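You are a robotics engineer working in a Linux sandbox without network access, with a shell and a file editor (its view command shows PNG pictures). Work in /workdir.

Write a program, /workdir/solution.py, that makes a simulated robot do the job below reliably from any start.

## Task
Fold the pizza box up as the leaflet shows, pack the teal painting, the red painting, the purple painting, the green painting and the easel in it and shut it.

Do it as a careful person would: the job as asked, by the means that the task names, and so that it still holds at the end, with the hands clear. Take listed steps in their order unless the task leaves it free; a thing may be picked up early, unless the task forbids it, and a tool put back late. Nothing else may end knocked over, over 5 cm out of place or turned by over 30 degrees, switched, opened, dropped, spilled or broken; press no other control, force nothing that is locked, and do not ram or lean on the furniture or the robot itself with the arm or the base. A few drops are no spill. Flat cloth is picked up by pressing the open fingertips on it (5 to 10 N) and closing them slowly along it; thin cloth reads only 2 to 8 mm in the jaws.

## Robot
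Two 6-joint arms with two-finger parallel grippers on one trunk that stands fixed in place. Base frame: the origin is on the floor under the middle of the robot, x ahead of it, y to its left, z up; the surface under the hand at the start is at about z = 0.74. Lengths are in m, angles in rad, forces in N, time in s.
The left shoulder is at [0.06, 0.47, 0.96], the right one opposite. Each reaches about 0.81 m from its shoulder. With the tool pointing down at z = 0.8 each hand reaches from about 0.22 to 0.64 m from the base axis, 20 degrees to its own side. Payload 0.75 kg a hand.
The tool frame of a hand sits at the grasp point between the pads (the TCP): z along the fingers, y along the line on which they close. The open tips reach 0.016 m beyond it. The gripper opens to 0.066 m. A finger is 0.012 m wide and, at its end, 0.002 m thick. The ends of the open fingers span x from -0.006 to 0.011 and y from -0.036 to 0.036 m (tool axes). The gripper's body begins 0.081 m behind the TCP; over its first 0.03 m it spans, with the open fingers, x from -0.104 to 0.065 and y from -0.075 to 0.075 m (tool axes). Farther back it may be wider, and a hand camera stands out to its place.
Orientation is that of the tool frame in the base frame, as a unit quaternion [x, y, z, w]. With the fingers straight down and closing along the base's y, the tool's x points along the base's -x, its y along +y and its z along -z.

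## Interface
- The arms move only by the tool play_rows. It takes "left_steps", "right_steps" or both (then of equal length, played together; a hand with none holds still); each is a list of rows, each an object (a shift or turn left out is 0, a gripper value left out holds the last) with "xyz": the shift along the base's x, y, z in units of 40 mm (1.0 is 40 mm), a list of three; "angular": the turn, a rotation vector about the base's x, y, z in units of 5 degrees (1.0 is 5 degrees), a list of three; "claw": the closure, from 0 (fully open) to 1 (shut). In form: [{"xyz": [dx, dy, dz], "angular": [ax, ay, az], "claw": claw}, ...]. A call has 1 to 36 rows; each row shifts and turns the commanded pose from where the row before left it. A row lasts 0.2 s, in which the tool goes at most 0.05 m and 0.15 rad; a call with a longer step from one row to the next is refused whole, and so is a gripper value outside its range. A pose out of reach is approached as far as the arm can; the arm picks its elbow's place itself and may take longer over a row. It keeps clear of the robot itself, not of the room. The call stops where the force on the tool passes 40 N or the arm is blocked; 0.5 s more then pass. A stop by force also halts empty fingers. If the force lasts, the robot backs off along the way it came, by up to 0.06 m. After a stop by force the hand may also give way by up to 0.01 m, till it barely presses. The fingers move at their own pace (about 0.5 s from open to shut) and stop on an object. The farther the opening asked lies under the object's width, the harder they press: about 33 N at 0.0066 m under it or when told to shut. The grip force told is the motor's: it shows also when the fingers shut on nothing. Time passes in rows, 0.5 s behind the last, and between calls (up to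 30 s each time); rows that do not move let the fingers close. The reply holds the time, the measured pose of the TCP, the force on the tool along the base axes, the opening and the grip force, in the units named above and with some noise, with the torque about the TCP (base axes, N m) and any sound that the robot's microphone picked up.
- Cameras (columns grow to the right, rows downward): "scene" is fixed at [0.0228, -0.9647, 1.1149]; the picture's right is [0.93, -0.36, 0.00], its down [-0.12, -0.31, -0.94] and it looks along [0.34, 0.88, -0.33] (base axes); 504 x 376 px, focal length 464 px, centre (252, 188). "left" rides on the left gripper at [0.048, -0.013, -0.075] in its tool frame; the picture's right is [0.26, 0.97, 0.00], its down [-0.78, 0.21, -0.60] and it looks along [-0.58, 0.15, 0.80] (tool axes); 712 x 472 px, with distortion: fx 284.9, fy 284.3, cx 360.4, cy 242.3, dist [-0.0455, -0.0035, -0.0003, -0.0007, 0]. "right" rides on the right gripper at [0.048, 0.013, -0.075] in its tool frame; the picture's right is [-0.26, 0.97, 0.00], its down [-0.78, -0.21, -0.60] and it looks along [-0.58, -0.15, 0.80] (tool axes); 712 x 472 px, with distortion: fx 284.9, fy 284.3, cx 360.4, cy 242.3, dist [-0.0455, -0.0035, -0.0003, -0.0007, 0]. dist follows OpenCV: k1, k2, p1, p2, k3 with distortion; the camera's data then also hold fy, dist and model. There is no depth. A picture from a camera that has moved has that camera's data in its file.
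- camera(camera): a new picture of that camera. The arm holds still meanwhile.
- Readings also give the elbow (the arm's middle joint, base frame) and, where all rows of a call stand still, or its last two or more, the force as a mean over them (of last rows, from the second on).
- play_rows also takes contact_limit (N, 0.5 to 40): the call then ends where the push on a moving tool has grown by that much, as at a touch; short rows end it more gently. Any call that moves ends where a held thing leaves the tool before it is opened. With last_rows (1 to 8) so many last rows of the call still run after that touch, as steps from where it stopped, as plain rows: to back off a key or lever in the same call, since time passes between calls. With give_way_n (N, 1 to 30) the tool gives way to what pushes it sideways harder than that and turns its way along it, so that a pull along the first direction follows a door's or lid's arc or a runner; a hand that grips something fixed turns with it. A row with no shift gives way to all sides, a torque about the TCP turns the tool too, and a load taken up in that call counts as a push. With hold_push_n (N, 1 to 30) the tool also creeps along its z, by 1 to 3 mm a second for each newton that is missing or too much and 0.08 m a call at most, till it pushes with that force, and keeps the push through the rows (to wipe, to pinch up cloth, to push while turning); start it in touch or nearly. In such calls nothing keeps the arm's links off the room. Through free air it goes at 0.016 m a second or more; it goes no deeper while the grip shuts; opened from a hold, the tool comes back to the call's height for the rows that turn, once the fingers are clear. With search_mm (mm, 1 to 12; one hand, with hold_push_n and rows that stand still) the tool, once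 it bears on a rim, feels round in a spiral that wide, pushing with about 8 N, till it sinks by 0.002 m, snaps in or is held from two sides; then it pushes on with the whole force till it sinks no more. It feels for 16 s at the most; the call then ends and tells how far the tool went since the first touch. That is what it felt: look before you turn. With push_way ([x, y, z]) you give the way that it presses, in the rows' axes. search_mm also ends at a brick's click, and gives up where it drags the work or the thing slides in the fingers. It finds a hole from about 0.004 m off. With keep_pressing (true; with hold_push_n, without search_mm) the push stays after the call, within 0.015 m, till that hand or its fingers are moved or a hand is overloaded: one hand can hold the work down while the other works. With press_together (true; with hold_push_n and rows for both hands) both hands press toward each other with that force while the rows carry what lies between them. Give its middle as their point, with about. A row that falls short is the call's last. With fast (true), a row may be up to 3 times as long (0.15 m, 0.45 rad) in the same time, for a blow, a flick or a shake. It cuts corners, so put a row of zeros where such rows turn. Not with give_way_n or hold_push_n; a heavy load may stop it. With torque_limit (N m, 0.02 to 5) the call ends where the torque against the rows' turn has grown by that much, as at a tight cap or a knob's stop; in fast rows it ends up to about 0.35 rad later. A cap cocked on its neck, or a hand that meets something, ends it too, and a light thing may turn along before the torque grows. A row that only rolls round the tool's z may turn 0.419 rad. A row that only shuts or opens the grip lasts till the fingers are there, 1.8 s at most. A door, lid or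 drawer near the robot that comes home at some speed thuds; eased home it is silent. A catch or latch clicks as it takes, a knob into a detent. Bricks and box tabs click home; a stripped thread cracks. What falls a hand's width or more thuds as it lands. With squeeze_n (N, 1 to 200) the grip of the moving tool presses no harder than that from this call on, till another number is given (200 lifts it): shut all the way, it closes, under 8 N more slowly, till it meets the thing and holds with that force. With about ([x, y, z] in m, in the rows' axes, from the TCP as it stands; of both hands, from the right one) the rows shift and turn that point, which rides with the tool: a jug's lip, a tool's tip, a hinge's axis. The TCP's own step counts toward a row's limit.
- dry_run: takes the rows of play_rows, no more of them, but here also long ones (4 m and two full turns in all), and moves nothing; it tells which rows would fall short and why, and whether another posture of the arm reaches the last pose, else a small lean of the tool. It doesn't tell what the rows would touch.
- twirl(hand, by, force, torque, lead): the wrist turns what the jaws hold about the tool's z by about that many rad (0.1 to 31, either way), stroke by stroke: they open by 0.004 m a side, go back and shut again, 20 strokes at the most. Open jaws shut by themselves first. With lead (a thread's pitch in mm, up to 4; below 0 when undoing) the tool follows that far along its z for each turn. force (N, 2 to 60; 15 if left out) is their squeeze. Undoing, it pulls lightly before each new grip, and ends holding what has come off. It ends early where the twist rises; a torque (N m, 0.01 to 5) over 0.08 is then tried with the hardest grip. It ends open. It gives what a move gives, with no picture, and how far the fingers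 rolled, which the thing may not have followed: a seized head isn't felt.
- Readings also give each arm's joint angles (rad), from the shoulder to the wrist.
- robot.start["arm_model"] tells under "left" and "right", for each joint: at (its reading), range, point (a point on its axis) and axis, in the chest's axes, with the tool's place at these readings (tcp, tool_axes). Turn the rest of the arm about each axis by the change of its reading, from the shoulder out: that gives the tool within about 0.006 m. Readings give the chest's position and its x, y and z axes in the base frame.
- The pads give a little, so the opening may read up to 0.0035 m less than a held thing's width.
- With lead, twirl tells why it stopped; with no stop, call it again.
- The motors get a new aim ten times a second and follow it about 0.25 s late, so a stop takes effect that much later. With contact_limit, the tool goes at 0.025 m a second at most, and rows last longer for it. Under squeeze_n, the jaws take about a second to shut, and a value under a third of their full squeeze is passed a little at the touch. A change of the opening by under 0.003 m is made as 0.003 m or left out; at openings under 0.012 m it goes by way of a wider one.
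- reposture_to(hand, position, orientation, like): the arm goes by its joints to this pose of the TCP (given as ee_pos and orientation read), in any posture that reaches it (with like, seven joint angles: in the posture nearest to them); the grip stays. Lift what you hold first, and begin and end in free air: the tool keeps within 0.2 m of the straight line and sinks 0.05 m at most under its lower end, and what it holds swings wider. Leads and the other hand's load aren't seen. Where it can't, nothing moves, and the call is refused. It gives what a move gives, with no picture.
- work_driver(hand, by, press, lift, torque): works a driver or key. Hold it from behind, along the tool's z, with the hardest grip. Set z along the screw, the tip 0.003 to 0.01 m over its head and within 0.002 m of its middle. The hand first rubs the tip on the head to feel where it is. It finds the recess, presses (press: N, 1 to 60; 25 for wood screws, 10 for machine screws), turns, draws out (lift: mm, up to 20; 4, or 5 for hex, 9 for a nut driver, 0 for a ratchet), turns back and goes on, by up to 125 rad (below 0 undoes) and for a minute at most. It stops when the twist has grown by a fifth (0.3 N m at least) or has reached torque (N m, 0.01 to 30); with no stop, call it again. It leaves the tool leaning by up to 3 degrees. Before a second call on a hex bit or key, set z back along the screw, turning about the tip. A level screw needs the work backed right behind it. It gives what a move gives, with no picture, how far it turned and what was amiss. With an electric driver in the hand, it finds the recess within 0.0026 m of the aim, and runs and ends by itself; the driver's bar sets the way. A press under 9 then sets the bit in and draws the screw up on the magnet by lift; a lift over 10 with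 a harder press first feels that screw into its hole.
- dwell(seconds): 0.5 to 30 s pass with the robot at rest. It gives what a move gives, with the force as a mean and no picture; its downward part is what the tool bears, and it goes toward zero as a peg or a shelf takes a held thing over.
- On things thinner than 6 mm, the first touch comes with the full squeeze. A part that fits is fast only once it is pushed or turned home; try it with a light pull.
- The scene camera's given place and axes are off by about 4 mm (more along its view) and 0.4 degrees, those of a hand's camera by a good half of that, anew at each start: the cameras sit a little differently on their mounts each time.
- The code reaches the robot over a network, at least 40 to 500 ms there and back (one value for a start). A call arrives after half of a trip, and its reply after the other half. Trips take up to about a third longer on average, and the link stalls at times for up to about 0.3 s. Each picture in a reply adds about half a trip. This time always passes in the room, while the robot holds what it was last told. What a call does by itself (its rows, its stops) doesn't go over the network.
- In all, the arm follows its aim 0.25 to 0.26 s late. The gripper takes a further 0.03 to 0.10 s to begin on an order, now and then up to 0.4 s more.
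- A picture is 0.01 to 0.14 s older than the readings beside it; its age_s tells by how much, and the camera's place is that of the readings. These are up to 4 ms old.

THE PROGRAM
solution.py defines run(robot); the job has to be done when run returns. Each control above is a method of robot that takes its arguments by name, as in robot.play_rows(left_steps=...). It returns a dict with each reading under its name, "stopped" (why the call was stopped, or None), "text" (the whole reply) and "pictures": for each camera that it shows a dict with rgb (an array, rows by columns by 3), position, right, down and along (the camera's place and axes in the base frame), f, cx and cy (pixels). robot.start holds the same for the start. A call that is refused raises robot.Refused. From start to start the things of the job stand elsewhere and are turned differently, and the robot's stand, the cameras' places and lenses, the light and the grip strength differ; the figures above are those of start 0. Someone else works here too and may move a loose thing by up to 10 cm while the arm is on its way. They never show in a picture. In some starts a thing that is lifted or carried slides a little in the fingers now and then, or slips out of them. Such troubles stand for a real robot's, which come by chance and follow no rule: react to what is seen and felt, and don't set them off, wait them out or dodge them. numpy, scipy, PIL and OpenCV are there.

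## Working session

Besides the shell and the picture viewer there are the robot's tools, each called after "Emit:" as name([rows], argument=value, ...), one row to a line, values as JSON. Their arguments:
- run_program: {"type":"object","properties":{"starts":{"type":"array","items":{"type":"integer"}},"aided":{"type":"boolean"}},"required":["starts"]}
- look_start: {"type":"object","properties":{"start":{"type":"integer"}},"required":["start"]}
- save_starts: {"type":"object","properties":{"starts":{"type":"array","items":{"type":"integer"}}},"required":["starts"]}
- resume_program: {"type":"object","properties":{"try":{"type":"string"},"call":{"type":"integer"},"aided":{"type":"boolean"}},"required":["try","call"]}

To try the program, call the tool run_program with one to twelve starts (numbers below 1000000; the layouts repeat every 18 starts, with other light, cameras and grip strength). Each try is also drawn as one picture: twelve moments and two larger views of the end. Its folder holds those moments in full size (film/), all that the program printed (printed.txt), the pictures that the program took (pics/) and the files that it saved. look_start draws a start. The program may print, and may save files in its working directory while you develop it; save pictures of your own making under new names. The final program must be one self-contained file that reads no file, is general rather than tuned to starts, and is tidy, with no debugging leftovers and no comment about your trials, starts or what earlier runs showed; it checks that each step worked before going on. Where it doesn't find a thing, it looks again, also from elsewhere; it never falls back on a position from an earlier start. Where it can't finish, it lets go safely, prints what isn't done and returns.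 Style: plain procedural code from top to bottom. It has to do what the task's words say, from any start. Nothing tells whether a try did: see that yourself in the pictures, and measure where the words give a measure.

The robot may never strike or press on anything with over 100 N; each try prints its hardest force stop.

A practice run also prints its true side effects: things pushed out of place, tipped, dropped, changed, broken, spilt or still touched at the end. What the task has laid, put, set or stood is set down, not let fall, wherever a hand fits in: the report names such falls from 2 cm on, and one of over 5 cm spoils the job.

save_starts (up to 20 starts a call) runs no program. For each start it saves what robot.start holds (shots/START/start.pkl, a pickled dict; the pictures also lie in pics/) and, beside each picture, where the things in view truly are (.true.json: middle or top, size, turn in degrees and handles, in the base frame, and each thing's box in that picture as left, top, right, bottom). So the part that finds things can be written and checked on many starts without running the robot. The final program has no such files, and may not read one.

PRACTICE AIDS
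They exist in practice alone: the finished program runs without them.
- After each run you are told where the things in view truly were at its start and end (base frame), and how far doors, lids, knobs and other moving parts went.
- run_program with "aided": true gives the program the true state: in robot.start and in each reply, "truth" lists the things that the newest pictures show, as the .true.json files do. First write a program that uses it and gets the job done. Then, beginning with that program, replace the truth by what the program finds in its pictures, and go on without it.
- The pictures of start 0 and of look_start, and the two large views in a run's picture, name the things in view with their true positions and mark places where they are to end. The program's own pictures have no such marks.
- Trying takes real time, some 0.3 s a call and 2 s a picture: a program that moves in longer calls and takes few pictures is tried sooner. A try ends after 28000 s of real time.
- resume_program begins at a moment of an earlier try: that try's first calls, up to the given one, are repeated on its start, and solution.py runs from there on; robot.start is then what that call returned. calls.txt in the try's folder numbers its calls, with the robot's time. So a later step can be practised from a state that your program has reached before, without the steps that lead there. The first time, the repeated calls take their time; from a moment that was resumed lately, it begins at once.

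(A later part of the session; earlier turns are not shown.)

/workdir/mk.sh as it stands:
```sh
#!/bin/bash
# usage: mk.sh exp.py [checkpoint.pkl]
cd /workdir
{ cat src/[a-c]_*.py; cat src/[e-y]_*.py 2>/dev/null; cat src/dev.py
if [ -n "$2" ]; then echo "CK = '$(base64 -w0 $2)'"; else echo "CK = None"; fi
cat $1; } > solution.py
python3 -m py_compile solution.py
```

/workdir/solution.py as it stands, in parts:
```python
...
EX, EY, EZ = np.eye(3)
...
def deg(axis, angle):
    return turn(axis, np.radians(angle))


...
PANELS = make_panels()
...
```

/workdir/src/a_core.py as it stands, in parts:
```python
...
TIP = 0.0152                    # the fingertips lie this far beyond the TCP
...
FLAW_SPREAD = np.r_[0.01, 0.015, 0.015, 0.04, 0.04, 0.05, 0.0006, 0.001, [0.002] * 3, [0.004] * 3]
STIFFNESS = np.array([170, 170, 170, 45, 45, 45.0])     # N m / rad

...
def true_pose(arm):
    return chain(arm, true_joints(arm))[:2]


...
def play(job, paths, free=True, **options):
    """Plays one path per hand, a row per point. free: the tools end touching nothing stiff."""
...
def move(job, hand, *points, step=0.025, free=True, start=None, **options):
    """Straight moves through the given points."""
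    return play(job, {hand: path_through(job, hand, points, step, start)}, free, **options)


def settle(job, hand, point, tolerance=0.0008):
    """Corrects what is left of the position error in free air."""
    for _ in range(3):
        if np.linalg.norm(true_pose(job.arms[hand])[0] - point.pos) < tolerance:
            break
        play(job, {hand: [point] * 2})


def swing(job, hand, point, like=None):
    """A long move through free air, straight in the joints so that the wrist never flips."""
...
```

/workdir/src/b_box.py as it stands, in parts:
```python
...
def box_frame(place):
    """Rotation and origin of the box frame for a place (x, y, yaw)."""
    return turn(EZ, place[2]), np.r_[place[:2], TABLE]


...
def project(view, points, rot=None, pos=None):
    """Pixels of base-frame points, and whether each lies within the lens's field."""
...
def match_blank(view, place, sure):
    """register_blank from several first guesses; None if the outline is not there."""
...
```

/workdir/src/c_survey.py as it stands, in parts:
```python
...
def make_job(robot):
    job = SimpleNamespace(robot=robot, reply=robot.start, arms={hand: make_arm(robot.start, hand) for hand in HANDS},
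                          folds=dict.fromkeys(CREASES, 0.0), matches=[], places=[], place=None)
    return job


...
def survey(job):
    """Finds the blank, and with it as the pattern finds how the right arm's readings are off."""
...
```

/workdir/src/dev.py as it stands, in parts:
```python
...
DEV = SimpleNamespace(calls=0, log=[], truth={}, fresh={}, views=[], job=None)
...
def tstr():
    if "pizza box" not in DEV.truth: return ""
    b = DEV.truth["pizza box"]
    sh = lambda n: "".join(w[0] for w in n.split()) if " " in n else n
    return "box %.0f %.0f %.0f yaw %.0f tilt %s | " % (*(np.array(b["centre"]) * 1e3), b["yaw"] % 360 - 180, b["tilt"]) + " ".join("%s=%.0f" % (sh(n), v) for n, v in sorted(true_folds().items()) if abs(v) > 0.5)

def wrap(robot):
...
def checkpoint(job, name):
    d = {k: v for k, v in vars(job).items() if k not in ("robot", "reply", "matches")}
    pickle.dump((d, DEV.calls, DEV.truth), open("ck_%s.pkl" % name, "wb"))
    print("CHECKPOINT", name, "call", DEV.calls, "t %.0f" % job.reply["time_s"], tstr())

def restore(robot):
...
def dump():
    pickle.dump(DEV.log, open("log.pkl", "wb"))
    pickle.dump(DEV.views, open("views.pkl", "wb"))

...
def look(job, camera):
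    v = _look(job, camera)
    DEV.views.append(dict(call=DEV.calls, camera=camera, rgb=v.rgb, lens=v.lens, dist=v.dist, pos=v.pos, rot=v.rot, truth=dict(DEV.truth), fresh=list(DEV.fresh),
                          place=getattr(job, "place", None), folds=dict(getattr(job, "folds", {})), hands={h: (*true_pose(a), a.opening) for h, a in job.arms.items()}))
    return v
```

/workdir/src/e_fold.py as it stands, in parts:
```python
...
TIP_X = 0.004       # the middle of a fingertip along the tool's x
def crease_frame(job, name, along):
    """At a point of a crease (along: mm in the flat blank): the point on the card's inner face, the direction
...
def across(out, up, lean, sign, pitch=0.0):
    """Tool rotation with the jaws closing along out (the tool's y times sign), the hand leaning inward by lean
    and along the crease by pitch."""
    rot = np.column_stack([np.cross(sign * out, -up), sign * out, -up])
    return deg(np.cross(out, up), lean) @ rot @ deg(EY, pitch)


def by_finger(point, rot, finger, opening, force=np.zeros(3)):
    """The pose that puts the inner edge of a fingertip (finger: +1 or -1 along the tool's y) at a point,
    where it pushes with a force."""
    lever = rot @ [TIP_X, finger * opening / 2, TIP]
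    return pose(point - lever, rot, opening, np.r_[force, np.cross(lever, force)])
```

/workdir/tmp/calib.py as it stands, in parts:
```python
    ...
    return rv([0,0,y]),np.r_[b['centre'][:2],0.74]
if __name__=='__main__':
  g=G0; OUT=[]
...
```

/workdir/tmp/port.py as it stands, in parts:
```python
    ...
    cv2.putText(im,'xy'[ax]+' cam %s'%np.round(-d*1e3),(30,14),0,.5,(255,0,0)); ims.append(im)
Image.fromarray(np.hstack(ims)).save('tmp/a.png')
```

Emit:
resume_program(try="007_start16", call=36, aided=true)

```text
start 16: the program ran to its end; ended at 172 s after 30 calls; force stops 7, the hardest at 52 N; side effects: none; picture: runs/013_start16/film.png
truly, at the start (base frame, m): pizza box middle [0.383, -0.211, 0.741], turned -171.0 degrees; teal painting middle [0.462, 0.14, 0.757], turned -74.0 degrees; pizza box inside top [0.384, -0.213, 0.743], turned -171.0 degrees; red painting middle [0.487, 0.054, 0.757], turned -73.0 degrees; purple painting middle [0.553, 0.167, 0.757], turned -75.0 degrees; green painting middle [0.579, 0.081, 0.757], turned -72.0 degrees; easel middle [0.657, 0.151, 0.758], turned -74.0 degrees; pizza box front wall middle [0.366, -0.097, 0.741], turned to -0.0 degrees (shut 90.0, open 0.0); pizza box wall top middle [0.362, -0.07, 0.741], turned to -0.0 degrees (shut 90.0, open 0.0); pizza box left side middle [0.503, -0.193, 0.741], turned to 0.0 degrees (shut 90.0, open 0.0); pizza box right side middle [0.264, -0.23, 0.741], turned to 0.0 degrees (shut 90.0, open 0.0); pizza box inner wall middle [0.358, -0.043, 0.741], turned to 0.0 degrees (shut 90.0, open 0.0); pizza box back wall middle [0.401, -0.326, 0.741], turned to -0.0 degrees (shut 90.0, open 0.0); pizza box left front ear middle [0.485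, -0.077, 0.741], turned to -0.0 degrees (shut 90.0, open 0.0); pizza box right front ear middle [0.246, -0.114, 0.741], turned to -0.0 degrees (shut 90.0, open 0.0); pizza box left back ear middle [0.52, -0.307, 0.741], turned to 0.0 degrees (shut 90.0, open 0.0)
truly, at the end (base frame, m): pizza box middle [0.385, -0.209, 0.742], turned -167.0 degrees; teal painting middle [0.463, 0.141, 0.757], turned -73.0 degrees; pizza box inside top [0.385, -0.211, 0.743], turned -167.0 degrees; red painting middle [0.489, 0.055, 0.757], turned -73.0 degrees; purple painting middle [0.554, 0.168, 0.757], turned -75.0 degrees; green painting middle [0.58, 0.082, 0.757], turned -71.0 degrees; easel middle [0.658, 0.152, 0.758], turned -74.0 degrees; pizza box right side middle [0.267, -0.237, 0.742], turned to 0.2 degrees (shut 90.0, open 0.0); pizza box right back ear middle [0.294, -0.349, 0.742], turned to 0.1 degrees (shut 90.0, open 0.0); pizza box back wall middle [0.411, -0.322, 0.742], turned to -0.0 degrees (shut 90.0, open 0.0); pizza box right front ear middle [0.241, -0.122, 0.742], turned to 0.1 degrees (shut 90.0, open 0.0); pizza box front wall middle [0.359, -0.097, 0.742], turned to 0.1 degrees (shut 90.0, open 0.0); pizza box right lid wing middle [0.329, -0.458, 0.742], turned to 0.0 degrees (shut 90.0, open 0.0); pizza box wall top middle [0.353, -0.07, 0.742], turned to 0.0 degrees (shut 90.0, open 0.0); pizza box lid middle [0.436, -0.43, 0.741], turned to 0.0 degrees (shut 90.0, open 0.0); pizza box left side middle [0.503, -0.182, 0.742], turned to 0.0 degrees (shut 90.0, open 0.0)
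truly, parts that move: pizza box front wall turns from 90 (shut) to 0 (open) degrees: -0 at the start, -0 to 0.2 on the way, 0.1 at the end; pizza box wall top turns from 90 (shut) to 0 (open) degrees: -0 at the start, -0 to -0 on the way, 0 at the end; pizza box left side turns from 90 (shut) to 0 (open) degrees: 0 at the start, 0 to 0 on the way, 0 at the end; pizza box right side turns from 90 (shut) to 0 (open) degrees: 0 at the start, 0 to 0.3 on the way, 0.2 at the end; pizza box inner wall turns from 90 (shut) to 0 (open) degrees: 0 at the start, 0 to 0 on the way, 0 at the end; pizza box back wall turns from 90 (shut) to 0 (open) degrees: -0 at the start, -0 to 0.1 on the way, -0 at the end; pizza box left front ear turns from 90 (shut) to 0 (open) degrees: -0 at the start, -0 to -0 on the way, -0 at the end; pizza box right front ear turns from 90 (shut) to 0 (open) degrees: -0 at the start, -0 to 0.1 on the way, 0.1 at the end
5.7] box 380 -212 741 yaw 9 tilt 0 | 
  STOP 50 stopped in row 2 (right hand): the force on the tool passed its limit at 52 N (the readings are from after the stop); the commanded pose is now the me
50    rest tip [-119.8    4.1   10.8] op 54.9 F [-6.9 -3.4  2.9] box 381 -212 741 yaw 9 tilt 0 | 
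  STOP 51 stopped in row 4 (right hand): the force on the tool passed its limit at 40 N (the readings are from after the stop); the commanded pose is now the me
51 op 0.04 lean 20 tip [-114.7    3.7   10.6] op 41.4 F [2.8 1.6 6.3] box 381 -211 741 yaw 9 tilt 0 | 
52    rest tip [-120.5    6.     5.6] op 65.7 F [ 3.5  4.7 21.3] box 387 -209 741 yaw 9 tilt 0 | 
53 op 0.03 lean 22 tip [-102.6    5.7    8.4] op 30.9 F [-9.1 -5.9 33.9] box 386 -209 741 yaw 9 tilt 0 | 
  STOP 54 stopped in row 2 (right hand): the force on the tool passed its limit at 43 N (the readings are from after the stop); the commanded pose is now the me
54    rest tip [-104.2    6.4   10.7] op 39.0 F [-5.7 -2.6  2.3] box 387 -209 742 yaw 9 tilt 0 | 
55 op 0.02 lean 25 tip [-98.2   5.9   6.9] op 19.2 F [-11.   -5.2  36.8] box 387 -209 741 yaw 9 tilt 0 | 
  STOP 56 stopped in row 1 (right hand): the force on the tool passed its limit at 49 N (the readings are from after the stop); the commanded pose is now the me
56    rest tip [-100.3    6.1    8.4] op 23.1 F [ 6.5  3.8 -0.5] box 387 -209 742 yaw 9 tilt 0 | 
  STOP 57 stopped in row 3 (right hand): the force on the tool passed its limit at 40 N (the readings are from after the stop); the commanded pose is now the me
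57 op 0.012 lean 25 tip [-97.8   6.1   5.8] op 12.9 F [ 1.7 -0.   6.6] box 386 -209 741 yaw 9 tilt 0 | 
58    rest tip [-114.5    4.9    6.7] op 66.0 F [ 9.3  6.  14.2] box 391 -204 741 yaw 12 tilt 0 | 
  STOP 59 stopped in row 10 (right hand): the force on the tool passed its limit at 40 N (the readings are from after the stop); the commanded pose is now the m
59 op 0.012 lean 35 tip [-104.7    4.4    9.5] op 43.8 F [2.9 1.9 5.8] box 389 -205 741 yaw 13 tilt 0 | 
60    rest tip [-114.4    3.     8.3] op 66.0 F [ 9.4  5.1 11.8] box 390 -207 741 yaw 12 tilt 0 | 
61 up tip [-119.7    3.5   80.9] op 66.0 F [ 5.4  5.2 -4.4] box 385 -209 742 yaw 13 tilt 0 | 
62 wait tip [-119.7    3.5   80.9] op 66.0 F [ 5.4  5.2 -4.4] box 385 -209 742 yaw 13 tilt 0 | 
63 wait tip [-119.7    3.5   80.9] op 66.0 F [ 5.4  5.2 -4.4] box 385 -209 742 yaw 13 tilt 0 | 
64 wait tip [-119.7    3.5   80.9] op 66.0 F [ 5.4  5.2 -4.4] box 385 -209 742 yaw 13 tilt 0 |
```

```bash
cd /workdir && head -20 runs/013_start16/printed.txt
```

```text
-- near side 15 0.01 5 -2 28 8
42 down tip [-117.1    4.     1.1] op 62.7 F [-1.9 -1.2 23.2] box 383 -211 741 yaw 9 tilt 0 | 
43 squeeze tip [-116.     3.8    1.4] op 58.5 F [-1.7 -0.9 20.5] box 383 -212 741 yaw 9 tilt 0 | 
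44 lean tip [-108.5    2.3   11.8] op 37.8 F [ 4.1  1.8 11.3] box 378 -213 741 yaw 9 tilt 0 | 
45 open tip [-119.6    2.9   17.7] op 63.3 F [-1.  -1.6 20.9] box 379 -213 741 yaw 9 tilt 0 | 
46 back tip [-124.9    3.     3.1] op 64.8 F [-1.2  1.6 21.5] box 379 -213 741 yaw 9 tilt 0 | 
47 op 0.056 lean 0 tip [-120.4    2.6    2.7] op 55.5 F [-11.   -6.8  34.5] box 378 -213 741 yaw 9 tilt 0 | 
  STOP 48 stopped in row 1 (right hand): the force on the tool passed its limit at 51 N (the readings are from after the stop); the commanded pose is now the me
48    rest tip [-122.8    3.     3.2] op 65.7 F [-0.9  0.   4.9] box 381 -212 741 yaw 9 tilt 0 | 
49 op 0.05 lean 15 tip [-117.9    3.6    8.9] op 48.0 F [-13.2  -5.8  35.7] box 380 -212 741 yaw 9 tilt 0 | 
  STOP 50 stopped in row 2 (right hand): the force on the tool passed its limit at 52 N (the readings are from after the stop); the commanded pose is now the me
50    rest tip [-119.8    4.1   10.8] op 54.9 F [-6.9 -3.4  2.9] box 381 -212 741 yaw 9 tilt 0 | 
  STOP 51 stopped in row 4 (right hand): the force on the tool passed its limit at 40 N (the readings are from after the stop); the commanded pose is now the me
51 op 0.04 lean 20 tip [-114.7    3.7   10.6] op 41.4 F [2.8 1.6 6.3] box 381 -211 741 yaw 9 tilt 0 | 
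52    rest tip [-120.5    6.     5.6] op 65.7 F [ 3.5  4.7 21.3] box 387 -209 741 yaw 9 tilt 0 | 
53 op 0.03 lean 22 tip [-102.6    5.7    8.4] op 30.9 F [-9.1 -5.9 33.9] box 386 -209 741 yaw 9 tilt 0 | 
  STOP 54 stopped in row 2 (right hand): the force on the tool passed its limit at 43 N (the readings are from after the stop); the commanded pose is now the me
54    rest tip [-104.2    6.4   10.7] op 39.0 F [-5.7 -2.6  2.3] box 387 -209 742 yaw 9 tilt 0 | 
55 op 0.02 lean 25 tip [-98.2   5.9   6.9] op 19.2 F [-11.   -5.2  36.8] box 387 -209 741 yaw 9 tilt 0 | 
  STOP 56 stopped in row 1 (right hand): the force on the tool passed its limit at 49 N (the readings are from after the stop); the commanded pose is now the me
```

```bash
cd /workdir && cat >> src/dev.py <<'EOF'

def relocate_flat(job, h, target=(0,0,0)):
    v = look(job, h); m = match_blank(v, job.place, sure=True)
    def f(x):
        R, t = box_frame(x); return ((project(v, m.local @ R.T + t)[0] - m.target) * m.normals).sum(axis=1)
    job.place = least_squares(f, job.place, x_scale=[1, 1, 5]).x
def leanof(job,h,out,up):
    r=true_pose(job.arms[h])[1]; return np.degrees(np.arctan2(r[:,2]@out,-r[:,2]@up))
def tips(job,h):
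    p, r = true_pose(job.arms[h]); R, t = box_frame(job.place); o=job.arms[h].opening
    return [R.T @ (p + r@[TIP_X,s*o/2,TIP] - t) * 1e3 for s in (-1,1)]
def say2(job,tag,h='right'):
    a=job.arms[h]; t=tips(job,h)
    print(DEV.calls, tag, t[0], t[1], "op %.1f gf %.1f" % (a.opening * 1e3, job.reply[h+'_finger_force']), "F", box_frame(job.place)[0].T @ a.force, tstr().replace('tilt 0 ',''))
EOF
cat > dev/x5.py <<'EOF'

def trial(job,h,name,sign,width,F,inset,sq,l0,leans,along=0):
    arm=job.arms[h]; print('--',name,F,inset,sq,l0)
    c,out,up=crease_frame(job,name,along)
    swing(job,h,by_finger(c+0.1*up,across(out,up,0,sign),-sign,0.066)); relocate_flat(job,h)
    c,out,up=crease_frame(job,name,along)
    A=c-inset*out
    R=across(out,up,l0,sign); op=min(width+inset+0.004,0.066)
    p=by_finger(A+0.008*up,R,-sign,op); move(job,h,p); settle(job,h,p)
    move(job,h,by_finger(A,R,-sign,op),by_finger(A,R,-sign,op,-F*up),step=0.004,free=False); say2(job,'down')
    p=by_finger(A,R,-sign,width+inset,-F*up); p.opening=0
    play(job,{h:[p]*3},free=False,squeeze_n=sq); say2(job,'squeeze')
    op=arm.opening
    for l in leans:
        q=by_finger(A,across(out,up,l,sign),-sign,op,-F*up); q.opening=0
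        play(job,{h:[q]},free=False); say2(job,'lean %g'%l)
        if arm.opening<op-0.012: break
    q=by_finger(A+0.03*up,across(out,up,l,sign),-sign,0.066); move(job,h,q,step=0.005); say2(job,'up')
    move(job,h,by_finger(A+0.1*up,across(out,up,0,sign),-sign,0.066))
def run(robot):
    job = restore(wrap(robot)); h='right'
    L=(0,2,4,6,9,12,16,20,25)
    trial(job,h,'near side',1,0.0482,12,0.010,5,-2,L)
    trial(job,h,'far side',-1,0.0482,12,0.010,5,-4,L)
    trial(job,h,'far wing',-1,0.0392,12,0.012,3,-3,L,along=-240)
    trial(job,h,'flap',-1,0.0407,18,0.012,8,-3,L,along=20)
    dump()
EOF
./mk.sh dev/x5.py runs/007_start16/ck_cal.pkl
```

```text
(no output)
```

Emit:
resume_program(try="007_start16", call=36, aided=true)

```text
start 16: the program ran to its end; ended at 174 s after 56 calls; force stops 0; side effects: none; picture: runs/014_start16/film.png
truly, at the start (base frame, m): pizza box middle [0.383, -0.211, 0.741], turned -171.0 degrees; teal painting middle [0.462, 0.14, 0.757], turned -74.0 degrees; pizza box inside top [0.384, -0.213, 0.743], turned -171.0 degrees; red painting middle [0.487, 0.054, 0.757], turned -73.0 degrees; purple painting middle [0.553, 0.167, 0.757], turned -75.0 degrees; green painting middle [0.579, 0.081, 0.757], turned -72.0 degrees; easel middle [0.657, 0.151, 0.758], turned -74.0 degrees; pizza box front wall middle [0.366, -0.097, 0.741], turned to -0.0 degrees (shut 90.0, open 0.0); pizza box wall top middle [0.362, -0.07, 0.741], turned to -0.0 degrees (shut 90.0, open 0.0); pizza box left side middle [0.503, -0.193, 0.741], turned to 0.0 degrees (shut 90.0, open 0.0); pizza box right side middle [0.264, -0.23, 0.741], turned to 0.0 degrees (shut 90.0, open 0.0); pizza box inner wall middle [0.358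, -0.043, 0.741], turned to 0.0 degrees (shut 90.0, open 0.0); pizza box back wall middle [0.401, -0.326, 0.741], turned to -0.0 degrees (shut 90.0, open 0.0); pizza box left front ear middle [0.485, -0.077, 0.741], turned to -0.0 degrees (shut 90.0, open 0.0); pizza box right front ear middle [0.246, -0.114, 0.741], turned to -0.0 degrees (shut 90.0, open 0.0); pizza box left back ear middle [0.52, -0.307, 0.741], turned to 0.0 degrees (shut 90.0, open 0.0)
truly, at the end (base frame, m): pizza box middle [0.373, -0.219, 0.742], turned -171.0 degrees; teal painting middle [0.462, 0.14, 0.757], turned -74.0 degrees; pizza box inside top [0.374, -0.221, 0.743], turned -171.0 degrees; red painting middle [0.487, 0.054, 0.757], turned -73.0 degrees; easel middle [0.657, 0.151, 0.758], turned -74.0 degrees; pizza box lid flap middle [0.423, -0.547, 0.742], turned to 0.0 degrees (shut 90.0, open 0.0); pizza box lid middle [0.407, -0.443, 0.741], turned to 0.0 degrees (shut 90.0, open 0.0); pizza box left lid wing middle [0.517, -0.429, 0.742], turned to 0.5 degrees (shut 90.0, open 0.0); pizza box right lid wing middle [0.298, -0.462, 0.742], turned to 0.0 degrees (shut 90.0, open 0.0); pizza box back wall middle [0.391, -0.333, 0.742], turned to -0.0 degrees (shut 90.0, open 0.0); pizza box left back ear middle [0.51, -0.315, 0.742], turned to 0.0 degrees (shut 90.0, open 0.0); pizza box right back ear middle [0.271, -0.351, 0.742], turned to 0.0 degrees (shut 90.0, open 0.0); box leaflet middle [0.709, -0.308, 0.873], turned -92.0 degrees; pizza box left side middle [0.493, -0.201, 0.742], turned to 0.0 degrees (shut 90.0, open 0.0); pizza box right side middle [0.254, -0.237, 0.742], turned to 0.0 degrees (shut 90.0, open 0.0)
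truly, parts that move: pizza box front wall turns from 90 (shut) to 0 (open) degrees: -0 at the start, -0 to -0 on the way, 0 at the end; pizza box wall top turns from 90 (shut) to 0 (open) degrees: -0 at the start, -0 to -0 on the way, 0 at the end; pizza box left side turns from 90 (shut) to 0 (open) degrees: 0 at the start, 0 to 11.3 on the way, 0 at the end; pizza box right side turns from 90 (shut) to 0 (open) degrees: 0 at the start, 0 to 7 on the way, 0 at the end; pizza box inner wall turns from 90 (shut) to 0 (open) degrees: 0 at the start, 0 to 0 on the way, 0 at the end; pizza box back wall turns from 90 (shut) to 0 (open) degrees: -0 at the start, -0 to -0 on the way, -0 at the end; pizza box left front ear turns from 90 (shut) to 0 (open) degrees: -0 at the start, -0 to -0 on the way, 0 at the end; pizza box right front ear turns from 90 (shut) to 0 (open) degrees: -0 at the start, -0 to -0 on the way, 0 at the end
aw 9 | fs=5
60 lean 4 [136.3  -4.    5.8] [88.7 -4.   2.7] op 47.7 gf 4.1 F [11.4  4.1  6.9] box 370 -216 741 yaw 9 | fs=7
61 lean 6 [135.9  -3.9   7.5] [88.5 -3.8  2.7] op 47.7 gf 4.5 F [10.7  4.1  8.5] box 370 -216 741 yaw 9 | fs=9
62 lean 9 [135.6  -4.2   9.7] [88.4 -4.1  2.6] op 47.7 gf 4.2 F [11.9  4.6  7.9] box 369 -216 741 yaw 9 | fs=11
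63 lean 12 [120.   -3.8   8.5] [90.9 -3.9  2.7] op 29.7 gf 0.0 F [-0.2  0.2  5.1] box 371 -215 742 yaw 9 | 
64 up [151.8  -1.3  46.6] [87.2 -1.3 33.2] op 66.0 gf 0.0 F [ 1.5  0.7 -6.4] box 372 -214 742 yaw 9 | 
-- far wing 12 0.012 3 -3
70 down [ 135.  -239.7   -1.5] [  80.7 -239.7    1.3] op 54.3 gf 0.0 F [-4.   0.1 23.3] box 372 -214 742 yaw 9 | 
71 squeeze [ 132.6 -239.9   -0.4] [  81.  -239.9    1.9] op 51.6 gf 11.9 F [ 8.3 -0.9 11.1] box 373 -214 742 yaw 9 | fw=1
72 lean 0 [ 132.6 -239.6    2.2] [  81.  -239.5    2. ] op 51.6 gf 3.1 F [10.7 -0.7  8.9] box 373 -214 742 yaw 9 | fw=4
73 lean 2 [ 132.3 -239.7    3.9] [  80.7 -239.7    2.1] op 51.6 gf 3.3 F [10.6 -0.3  8.7] box 373 -214 742 yaw 9 | fw=7
74 lean 4 [ 132.1 -239.7    5.4] [  80.9 -239.7    2. ] op 51.3 gf 0.9 F [ 5.9 -0.4 12.3] box 373 -214 742 yaw 9 | fw=3
75 lean 6 [ 120.4 -239.4    5.4] [  81.9 -239.5    2. ] op 38.7 gf 1.1 F [ 2.5 -0.7 12.2] box 373 -214 742 yaw 9 | 
76 up [ 146.3 -241.3   39.7] [  80.6 -241.    33.1] op 66.0 gf 0.0 F [ 0.6 -0.4 -6.5] box 374 -214 742 yaw 9 | 
-- flap 18 0.012 8 -3
83 down [  18.3 -358.6   -1.6] [  18.2 -301.4    1.3] op 57.3 gf 0.0 F [ 1.3 -1.1 29. ] box 374 -214 742 yaw 9 | 
84 squeeze [  18.  -354.5   -1.1] [  17.9 -301.1    1.5] op 53.4 gf 5.9 F [ 7.7 -4.  13.4] box 374 -214 742 yaw 9 | 
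85 lean 0 [  18.3 -354.5    1.5] [  18.1 -301.1    1.7] op 53.4 gf 5.4 F [ 6.  -3.4 15.3] box 374 -214 742 yaw 9 | flap=4
86 lean 2 [  18.1 -354.3    3.2] [  17.8 -301.2    1.5] op 53.1 gf 5.7 F [ 6.9 -2.6 15.4] box 374 -214 742 yaw 9 | flap=6
87 lean 4 [  18.1 -353.9    5.4] [  18.  -300.9    1.8] op 53.1 gf 4.8 F [ 7.6 -1.9 15.3] box 374 -214 742 yaw 9 | flap=9
88 lean 6 [  18.1 -353.8    6.9] [  17.9 -301.     1.6] op 53.1 gf 4.7 F [ 7.9 -2.7 13.9] box 374 -214 742 yaw 9 | flap=11
89 lean 9 [  18.  -351.6    9.5] [  17.9 -300.9    1.8] op 51.3 gf 0.1 F [ 6.1 -0.6 14.6] box 374 -215 742 yaw 9 | flap=4
90 lean 12 [  17.6 -337.7    8.8] [  17.4 -303.     1.7] op 35.4 gf 0.0 F [ 1.5  2.1 14.1] box 374 -216 742 yaw 9 | 
91 up [  20.1 -367.9   48. ] [  19.7 -303.6   34.4] op 65.7 gf 0.2 F [ 2.3  0.2 -5.7] box 373 -219 742 yaw 9 |
```

```bash
cd /workdir && head -20 runs/014_start16/printed.txt
```

```text
-- near side 12 0.01 5 -2
41 down [-88.4  -3.1   2.3] [-150.7   -2.8    0.5] op 62.4 gf 0.0 F [-2.6 -1.2 23.4] box 383 -211 741 yaw 9 | 
42 squeeze [-89.   -2.9   2.2] [-144.4   -2.7    0.7] op 55.5 gf 4.9 F [-4.4 -5.6 25. ] box 383 -211 741 yaw 9 | 
43 lean 0 [-89.   -2.9   2.5] [-144.5   -2.8    3. ] op 55.5 gf 3.9 F [-4.7 -5.1 21.6] box 383 -211 741 yaw 9 | ns=3
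44 lean 2 [-89.   -3.    2.5] [-144.2   -2.9    5. ] op 55.2 gf 4.0 F [-6.1 -4.9 21.8] box 383 -211 741 yaw 9 | ns=5
45 lean 4 [-88.9  -2.9   2.3] [-144.    -2.8    6.5] op 55.2 gf 4.0 F [-6.8 -5.2 22. ] box 383 -211 741 yaw 9 | ns=7
46 lean 6 [-89.1  -2.7   2.6] [-142.5   -2.5    8.3] op 53.7 gf 0.1 F [-3.2 -4.4 20. ] box 383 -211 741 yaw 9 | 
47 lean 9 [-91.   -2.8   2.8] [-131.9   -2.7    9.2] op 41.4 gf 0.6 F [ 0.3 -3.  16.3] box 381 -212 741 yaw 9 | 
48 up [-87.3  -0.1  31.4] [-152.2   -0.3   41.7] op 65.7 gf 0.0 F [ 4.2  3.2 -6.2] box 377 -213 742 yaw 9 | 
-- far side 12 0.01 5 -4
56 down [148.9  -1.2  -0.9] [88.7 -1.4  3.2] op 60.3 gf 0.0 F [-12.6  -5.1  23.7] box 377 -213 742 yaw 9 | 
57 squeeze [143.   -1.7  -0.4] [93.6 -2.1  2.4] op 49.5 gf 4.5 F [9.2 4.1 7.4] box 376 -214 741 yaw 9 | 
58 lean 0 [137.9  -3.5   2.8] [89.6 -3.4  2.6] op 48.3 gf 6.9 F [7.7 2.2 9. ] box 371 -215 741 yaw 9 | fs=4
59 lean 2 [136.6  -3.8   4. ] [88.9 -3.7  2.6] op 47.7 gf 4.8 F [12.   3.9  7.4] box 370 -216 741 yaw 9 | fs=5
60 lean 4 [136.3  -4.    5.8] [88.7 -4.   2.7] op 47.7 gf 4.1 F [11.4  4.1  6.9] box 370 -216 741 yaw 9 | fs=7
61 lean 6 [135.9  -3.9   7.5] [88.5 -3.8  2.7] op 47.7 gf 4.5 F [10.7  4.1  8.5] box 370 -216 741 yaw 9 | fs=9
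62 lean 9 [135.6  -4.2   9.7] [88.4 -4.1  2.6] op 47.7 gf 4.2 F [11.9  4.6  7.9] box 369 -216 741 yaw 9 | fs=11
63 lean 12 [120.   -3.8   8.5] [90.9 -3.9  2.7] op 29.7 gf 0.0 F [-0.2  0.2  5.1] box 371 -215 742 yaw 9 | 
64 up [151.8  -1.3  46.6] [87.2 -1.3 33.2] op 66.0 gf 0.0 F [ 1.5  0.7 -6.4] box 372 -214 742 yaw 9 | 
-- far wing 12 0.012 3 -3
```

```bash
cd /workdir && cat > tmp/layouts.py <<'EOF'
import sys,pickle,json,glob
sys.path.insert(0,'/workdir')
from solution import *
def load(s):
    T={}
    for f in sorted(glob.glob('shots/%d/pics/*.true.json'%s)):
        for t in json.load(open(f))['things']: T[t['name']]=t
    return T
if __name__=='__main__':
  tiles=[]
  for s in range(18):
    T=load(s); im=np.full((230,380,3),255,np.uint8); sc=280
    P=lambda p:(int(150-p[1]*sc),int(228-p[0]*sc))
    def poly(pts,c,fill=False):
        a=np.array([P(p) for p in pts],np.int32)
        cv2.fillPoly(im,[a],c) if fill else cv2.polylines(im,[a],True,c)
    for y in (0.47,-0.47):
        for r in (0.6,0.7): cv2.circle(im,P((0.06,y)),int(r*sc),(200,200,200))
    cv2.line(im,P((0.2,0.5)),P((0.2,-0.8)),(220,220,255)); cv2.line(im,P((0,0)),P((0.8,0)),(220,220,255))
    if 'pizza box' in T:
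        b=T['pizza box']; pl=np.r_[b['centre'][:2],np.radians(b['yaw']%360-180)]; R,t=box_frame(pl)
        for p in PANELS.values(): poly(p.outline@R[:2,:2].T+t[:2],(30,90,160))
    for n,t in T.items():
        if 'pizza' in n or 'size' not in t: continue
        R=deg(EZ,t['yaw'])[:2,:2]; c=np.array(t.get('centre',t.get('top')))[:2]
        poly(np.array([[1,1],[1,-1],[-1,-1],[-1,1]])*np.array(t['size'][:2])/2@R.T+c,(0,0,0) if 'leaf' in n else (0,150,0) if 'board' in n else (200,0,0))
    cv2.putText(im,str(s),(5,15),0,0.5,(0,0,0)); cv2.rectangle(im,(0,0),(379,229),(0,0,0)); tiles.append(im)
    print(s,[ (n,t.get('centre'),t.get('yaw'),t.get('size')) for n,t in T.items() if n in('box leaflet',) or 'board' in n], set(T)-{n for n in T if 'pizza' in n or 'painting' in n or 'easel' in n or 'leaflet' in n})
  cv2.imwrite('tmp/a.png',np.vstack([np.hstack(tiles[i:i+3]) for i in range(0,18,3)]))
EOF
python3 tmp/layouts.py | cut -c1-200
```

```text
0 [('mini painting board', [0.396, 0.275, 0.744], 159.0, [0.22, 0.3, 0.009])] set()
1 [('mini painting board', [0.442, 0.249, 0.744], 122.0, [0.22, 0.3, 0.009])] set()
2 [('mini painting board', [0.57, 0.169, 0.744], 84.0, [0.22, 0.3, 0.009])] set()
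3 [('mini painting board', [0.431, 0.17, 0.744], 174.0, [0.22, 0.3, 0.009])] set()
4 [('mini painting board', [0.407, 0.267, 0.744], -113.0, [0.22, 0.3, 0.009])] set()
5 [('mini painting board', [0.554, 0.1, 0.744], -111.0, [0.22, 0.3, 0.009])] set()
6 [('mini painting board', [0.4, 0.065, 0.744], -73.0, [0.22, 0.3, 0.009])] set()
7 [('mini painting board', [0.395, 0.124, 0.744], -109.0, [0.22, 0.3, 0.009])] set()
8 [] set()
9 [('mini painting board', [0.545, 0.219, 0.744], -92.0, [0.22, 0.3, 0.009])] set()
10 [('mini painting board', [0.387, 0.143, 0.744], 7.0, [0.22, 0.3, 0.009])] set()
11 [('mini painting board', [0.442, 0.097, 0.744], -61.0, [0.22, 0.3, 0.009])] set()
12 [('mini painting board', [0.379, 0.302, 0.744], -14.0, [0.22, 0.3, 0.009])] set()
13 [('box leaflet', [0.617, -0.317, 0.873], -87.0, [0.42, 0.193, 0.265]), ('mini painting board', [0.427, 0.082, 0.744], 176.0, [0.22, 0.3, 0.009])] set()
14 [] set()
15 [] set()
16 [] set()
17 [('mini painting board', [0.419, 0.221, 0.744], -88.0, [0.22, 0.3, 0.009])] set()
```

View /workdir/tmp/a.png

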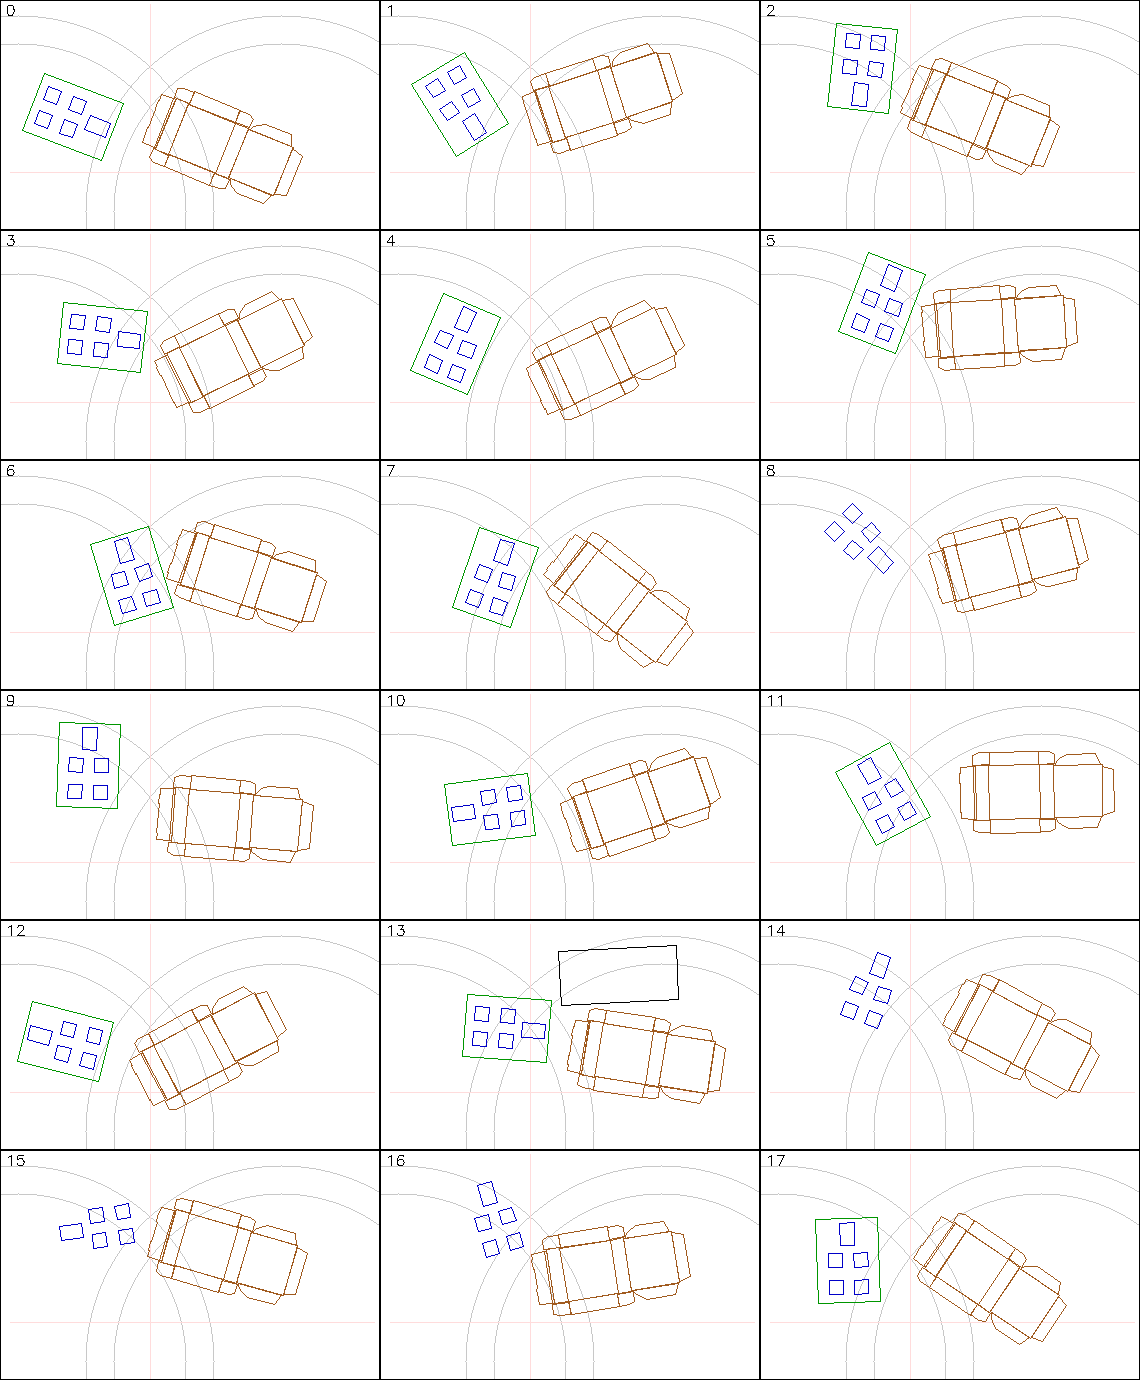

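```bash
cd /workdir && sed -i 's/STIFFNESS = np.array(\[170, 170, 170,/STIFFNESS = np.array([210, 210, 210,/' src/a_core.py && cat > dev/x5.py <<'EOF'

def trial(job,h,name,sign,width,F,inset,sq,l0,leans,along=0):
    arm=job.arms[h]; print('--',name,F,inset,sq,l0)
    c,out,up=crease_frame(job,name,along)
    swing(job,h,by_finger(c+0.1*up,across(out,up,0,sign),-sign,0.066)); relocate_flat(job,h)
    c,out,up=crease_frame(job,name,along)
    A=c-inset*out
    R=across(out,up,l0,sign); op=min(width+inset+0.004,0.066)
    p=by_finger(A+0.008*up,R,-sign,op); move(job,h,p); settle(job,h,p)
    move(job,h,by_finger(A,R,-sign,op),by_finger(A,R,-sign,op,-F*up),step=0.004,free=False); say2(job,'down')
    p=by_finger(A,R,-sign,op,-F*up); p.opening=0
    play(job,{h:[p]*3},free=False,squeeze_n=sq); say2(job,'squeeze')
    op=arm.opening; A=true_pose(arm)[0]+true_pose(arm)[1]@[TIP_X,-sign*op/2,TIP]; last=l0
    for l in leans:
        P=[by_finger(A,across(out,up,k,sign),-sign,op,-F*up) for k in np.linspace(last,l,int(abs(l-last)/5)+2)[1:]]; last=l
        for q in P: q.opening=0
        play(job,{h:P},free=False); say2(job,'lean %g'%l)
        if arm.opening<op-0.012: break
    q=by_finger(A+0.002*up,across(out,up,l,sign),-sign,0.066); move(job,h,q,start=by_finger(A,across(out,up,l,sign),-sign,op,-F*up),step=0.004,free=False); say2(job,'open')
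    move(job,h,by_finger(A+0.002*up,across(out,up,15,sign),-sign,0.066),by_finger(A+0.1*up,across(out,up,10,sign),-sign,0.066)); say2(job,'up')
def run(robot):
    job = restore(wrap(robot)); h='right'
    L=(10,25,40)
    trial(job,h,'near side',1,0.0482,20,0.004,10,-3.5,L)
    trial(job,h,'far side',-1,0.0482,20,0.004,15,-3.5,L)
    trial(job,h,'far wing',-1,0.0392,14,0.004,10,-4,L,along=-240)
    trial(job,h,'flap',-1,0.0407,20,0.004,22,-4,L,along=20)
    dump()
EOF
./mk.sh dev/x5.py runs/007_start16/ck_cal.pkl
```

```text
(no output)
```

Emit:
resume_program(try="007_start16", call=36, aided=true)

```text
start 16: the program ran to its end; ended at 188 s after 45 calls; force stops 1, the hardest at 49 N; side effects: none; picture: runs/015_start16/film.png
truly, at the start (base frame, m): pizza box middle [0.383, -0.211, 0.741], turned -171.0 degrees; teal painting middle [0.462, 0.14, 0.757], turned -74.0 degrees; pizza box inside top [0.384, -0.213, 0.743], turned -171.0 degrees; red painting middle [0.487, 0.054, 0.757], turned -73.0 degrees; purple painting middle [0.553, 0.167, 0.757], turned -75.0 degrees; green painting middle [0.579, 0.081, 0.757], turned -72.0 degrees; easel middle [0.657, 0.151, 0.758], turned -74.0 degrees; pizza box front wall middle [0.366, -0.097, 0.741], turned to -0.0 degrees (shut 90.0, open 0.0); pizza box wall top middle [0.362, -0.07, 0.741], turned to -0.0 degrees (shut 90.0, open 0.0); pizza box left side middle [0.503, -0.193, 0.741], turned to 0.0 degrees (shut 90.0, open 0.0); pizza box right side middle [0.264, -0.23, 0.741], turned to 0.0 degrees (shut 90.0, open 0.0); pizza box inner wall middle [0.358, -0.043, 0.741], turned to 0.0 degrees (shut 90.0, open 0.0); pizza box back wall middle [0.401, -0.326, 0.741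], turned to -0.0 degrees (shut 90.0, open 0.0); pizza box left front ear middle [0.485, -0.077, 0.741], turned to -0.0 degrees (shut 90.0, open 0.0); pizza box right front ear middle [0.246, -0.114, 0.741], turned to -0.0 degrees (shut 90.0, open 0.0); pizza box left back ear middle [0.52, -0.307, 0.741], turned to 0.0 degrees (shut 90.0, open 0.0)
truly, at the end (base frame, m): pizza box middle [0.385, -0.212, 0.742], turned -171.0 degrees; teal painting middle [0.462, 0.141, 0.757], turned -74.0 degrees; pizza box inside top [0.385, -0.214, 0.743], turned -171.0 degrees; red painting middle [0.488, 0.054, 0.757], turned -73.0 degrees; easel middle [0.657, 0.151, 0.758], turned -74.0 degrees; pizza box lid flap middle [0.438, -0.54, 0.747], turned to 16.0 degrees (shut 90.0, open 0.0); pizza box lid middle [0.421, -0.436, 0.741], turned to 0.0 degrees (shut 90.0, open 0.0); pizza box left lid wing middle [0.531, -0.421, 0.743], turned to 5.6 degrees (shut 90.0, open 0.0); pizza box right lid wing middle [0.312, -0.457, 0.742], turned to 0.2 degrees (shut 90.0, open 0.0); pizza box back wall middle [0.403, -0.327, 0.742], turned to -0.0 degrees (shut 90.0, open 0.0); pizza box left back ear middle [0.522, -0.307, 0.743], turned to 0.0 degrees (shut 90.0, open 0.0); pizza box right back ear middle [0.284, -0.345, 0.742], turned to 0.1 degrees (shut 90.0, open 0.0); box leaflet middle [0.709, -0.308, 0.873], turned -92.0 degrees; pizza box left side middle [0.504, -0.193, 0.743], turned to 2.5 degrees (shut 90.0, open 0.0); pizza box right side middle [0.266, -0.232, 0.742], turned to 0.1 degrees (shut 90.0, open 0.0)
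truly, parts that move: pizza box front wall turns from 90 (shut) to 0 (open) degrees: -0 at the start, -0 to 0.2 on the way, 0.1 at the end; pizza box wall top turns from 90 (shut) to 0 (open) degrees: -0 at the start, -0 to -0 on the way, 0 at the end; pizza box left side turns from 90 (shut) to 0 (open) degrees: 0 at the start, 0 to 13.6 on the way, 2.5 at the end; pizza box right side turns from 90 (shut) to 0 (open) degrees: 0 at the start, 0 to 0.1 on the way, 0.1 at the end; pizza box inner wall turns from 90 (shut) to 0 (open) degrees: 0 at the start, 0 to 0 on the way, 0 at the end; pizza box back wall turns from 90 (shut) to 0 (open) degrees: -0 at the start, -0 to -0 on the way, -0 at the end; pizza box left front ear turns from 90 (shut) to 0 (open) degrees: -0 at the start, -0 to -0 on the way, 0 at the end; pizza box right front ear turns from 90 (shut) to 0 (open) degrees: -0 at the start, -0 to -0 on the way, 0 at the end
93.7 -0.1  2.2] op 55.2 gf 0.0 F [-16.7  -8.7  30.5] box 387 -210 742 yaw 8 | 
55 squeeze [146.3  -0.1  -0.9] [97.8 -0.3  2. ] op 48.6 gf 15.9 F [-7.6 -3.3 30.6] box 388 -211 741 yaw 9 | 
56 lean 10 [145.1  -0.1  10.4] [97.4 -0.2  2.4] op 48.3 gf 14.2 F [ 9.7  4.3 15.6] box 388 -211 741 yaw 9 | fs=14
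57 lean 25 [105.3  -1.5   2.2] [105.3  -1.5   2.2] op 0.0 gf 25.7 F [-3.5  0.5 15.4] box 394 -213 742 yaw 10 | fs=3
58 open [157.6  -1.5  30.6] [97.6 -1.8  3. ] op 66.0 gf 0.0 F [-7.2 -5.   3.5] box 386 -213 742 yaw 9 | fs=2
59 up [162.7  -0.9 112.7] [ 97.7  -1.  101.6] op 66.0 gf 0.0 F [ 2.   0.6 -5.8] box 386 -213 742 yaw 9 | fs=2
-- far wing 14 0.004 10 -4
66 down [ 136.5 -238.9   -1.4] [  89.8 -238.9    1.7] op 46.8 gf 0.1 F [-6.   0.4 23. ] box 386 -213 742 yaw 9 | fs=2
67 squeeze [ 134.4 -239.    -1.3] [  92.5 -239.     1.4] op 42.0 gf 9.0 F [-1.2  0.6 24.8] box 387 -213 742 yaw 9 | fs=2
68 lean 10 [ 132.8 -239.2    9.2] [  92.  -239.1    2.1] op 41.4 gf 9.1 F [11.4  0.1  8.8] box 387 -213 742 yaw 9 | fs=2 fw=15
69 lean 25 [  98.5 -238.5    2.6] [  98.5 -238.5    2.6] op 0.0 gf 25.8 F [-0.4 -0.   2.6] box 388 -213 742 yaw 10 | fs=2 fw=6
70 open [ 151.4 -238.4   30.4] [  91.5 -238.1    2.6] op 66.0 gf 0.0 F [-6.1 -0.4  6. ] box 384 -213 742 yaw 9 | fs=2 fw=6
71 up [ 157.7 -238.3  112.3] [  92.8 -238.   100.8] op 66.0 gf 0.1 F [ 1.9 -0.8 -5.9] box 385 -213 742 yaw 9 | fs=2 fw=6
-- flap 20 0.004 22 -4
75 down [  19.4 -358.7   -1.9] [  19.3 -310.8    1.2] op 48.0 gf 0.0 F [-0.3  0.6 27.4] box 385 -213 742 yaw 9 | fs=2 fw=6
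76 squeeze [  19.5 -355.3   -1.8] [  19.4 -313.4    1. ] op 42.0 gf 17.4 F [-3.   1.1 28.6] box 385 -214 742 yaw 9 | fs=2 fw=6
77 lean 10 [  19.  -352.9    8.2] [  19.2 -316.2    1.8] op 37.2 gf 19.2 F [ 6.5 -3.8 15.1] box 385 -213 742 yaw 9 | fs=2 fw=6 flap=14
78 lean 25 [  18.9 -349.5   17.2] [  19.1 -315.7    1.7] op 37.2 gf 18.4 F [ 1.1 -0.9 25.8] box 385 -213 742 yaw 9 | fs=2 fw=6 flap=28
79 lean 40 [  18.9 -343.6   25. ] [  19.1 -314.9    1.8] op 36.9 gf 18.4 F [-9.8 -1.6 32.8] box 385 -213 742 yaw 9 | fs=2 fw=6 flap=42
  STOP 80 stopped in row 2 (right hand): the force on the tool passed its limit at 49 N (the readings are from after the stop); the commanded pose is now the me
80 open [  19.6 -351.3   33. ] [  19.4 -314.9    2.6] op 47.4 gf 0.0 F [-1.6  0.9  6.2] box 385 -213 742 yaw 9 | fs=2 fw=6 flap=16
81 up [  18.7 -377.7  107.4] [  19.  -312.7   96.1] op 66.0 gf 0.0 F [ 1.2 -0.7 -6.3] box 385 -212 742 yaw 9 | fs=2 fw=6 flap=16
```

```bash
cd /workdir && head -14 $(ls -d runs/* | tail -1)/printed.txt
```

```text
-- near side 20 0.004 10 -3.5
  TXT 43 right hand out of reach, approached as far as the arm can: row 5 (row 5: the arm would meet the robot's body; short by 0.006 m and 0.017 rad)
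43 down [-92.7  -0.8   2.5] [-149.    -1.3   -0.9] op 56.4 gf 0.1 F [-3.  -2.  14.3] box 383 -211 741 yaw 9 | 
44 squeeze [-93.5  -1.    2.4] [-144.4   -1.3   -0.8] op 51.0 gf 8.5 F [-2.4 -2.4 13.3] box 383 -211 741 yaw 9 | 
45 lean 10 [-98.3  -0.2   3. ] [-133.2   -0.1    9. ] op 35.4 gf 0.0 F [ 0.5 -1.1  4.9] box 382 -211 741 yaw 9 | 
46 open [-83.1   9.3  13.3] [-148.1    9.2   22.6] op 65.7 gf 0.2 F [ 2.5  3.2 -6.4] box 387 -210 742 yaw 8 | 
47 up [-81.7  10.3 112.5] [-146.7    9.9  121.7] op 65.7 gf 0.1 F [ 2.4  1.5 -4.3] box 387 -210 742 yaw 8 | 
-- far side 20 0.004 15 -3.5
54 down [148.8  -0.3  -1. ] [93.7 -0.1  2.2] op 55.2 gf 0.0 F [-16.7  -8.7  30.5] box 387 -210 742 yaw 8 | 
55 squeeze [146.3  -0.1  -0.9] [97.8 -0.3  2. ] op 48.6 gf 15.9 F [-7.6 -3.3 30.6] box 388 -211 741 yaw 9 | 
56 lean 10 [145.1  -0.1  10.4] [97.4 -0.2  2.4] op 48.3 gf 14.2 F [ 9.7  4.3 15.6] box 388 -211 741 yaw 9 | fs=14
57 lean 25 [105.3  -1.5   2.2] [105.3  -1.5   2.2] op 0.0 gf 25.7 F [-3.5  0.5 15.4] box 394 -213 742 yaw 10 | fs=3
58 open [157.6  -1.5  30.6] [97.6 -1.8  3. ] op 66.0 gf 0.0 F [-7.2 -5.   3.5] box 386 -213 742 yaw 9 | fs=2
59 up [162.7  -0.9 112.7] [ 97.7  -1.  101.6] op 66.0 gf 0.0 F [ 2.   0.6 -5.8] box 386 -213 742 yaw 9 | fs=2
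```

```bash
cd /workdir && cat > dev/x6.py <<'EOF'

def trial(job,h,name,sign,width,F,inset,sq,l0,leans,along=0):
    arm=job.arms[h]; print('--',name,F,inset,sq,l0)
    c,out,up=crease_frame(job,name,along)
    swing(job,h,by_finger(c+0.1*up,across(out,up,0,sign),-sign,0.066)); relocate_flat(job,h)
    c,out,up=crease_frame(job,name,along)
    A=c-inset*out
    R=across(out,up,l0,sign); op=min(width+inset+0.004,0.066)
    p=by_finger(A+0.008*up,R,-sign,op); move(job,h,p); settle(job,h,p)
    move(job,h,by_finger(A,R,-sign,op),by_finger(A,R,-sign,op,-F*up),step=0.004,free=False); say2(job,'down')
    p=by_finger(A,R,-sign,op,-F*up); p.opening=0
    play(job,{h:[p]*3},free=False,squeeze_n=sq); say2(job,'squeeze')
    op=arm.opening; A=true_pose(arm)[0]+true_pose(arm)[1]@[TIP_X,-sign*op/2,TIP]; last=l0
    for l in leans:
        P=[by_finger(A,across(out,up,k,sign),-sign,op,-F*up) for k in np.linspace(last,l,int(abs(l-last)/5)+2)[1:]]; last=l
        for q in P: q.opening=0
        play(job,{h:P},free=False); say2(job,'lean %g'%l)
        if arm.opening<op-0.012: break
    op=arm.opening
    q=by_finger(A+0.002*up,across(out,up,l,sign),-sign,op+0.01); move(job,h,by_finger(A,across(out,up,l,sign),-sign,op),q,start=by_finger(A,across(out,up,l,sign),-sign,op,-F*up),step=0.004,free=False); say2(job,'open')
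    move(job,h,by_finger(A+0.002*up,across(out,up,15,sign),-sign,0.066),by_finger(A+0.1*up,across(out,up,10,sign),-sign,0.066)); say2(job,'up')
def run(robot):
    job = make_job(wrap(robot)); DEV.job=job; h='right'
    survey(job); checkpoint(job,'cal')
    L=(1,4,7,10,13,16,20,25,32,40)
    for a in ((('near side',1,0.0482,18,0.004,12,-3.5,L)),('far side',-1,0.0482,18,0.008,9,-3.5,L),('flap',-1,0.0407,18,0.004,12,-4,L,20)):
        try: trial(job,h,*a)
        except Failed as e: print(e)
    dump()
EOF
./mk.sh dev/x6.py
```

```text
(no output)
```

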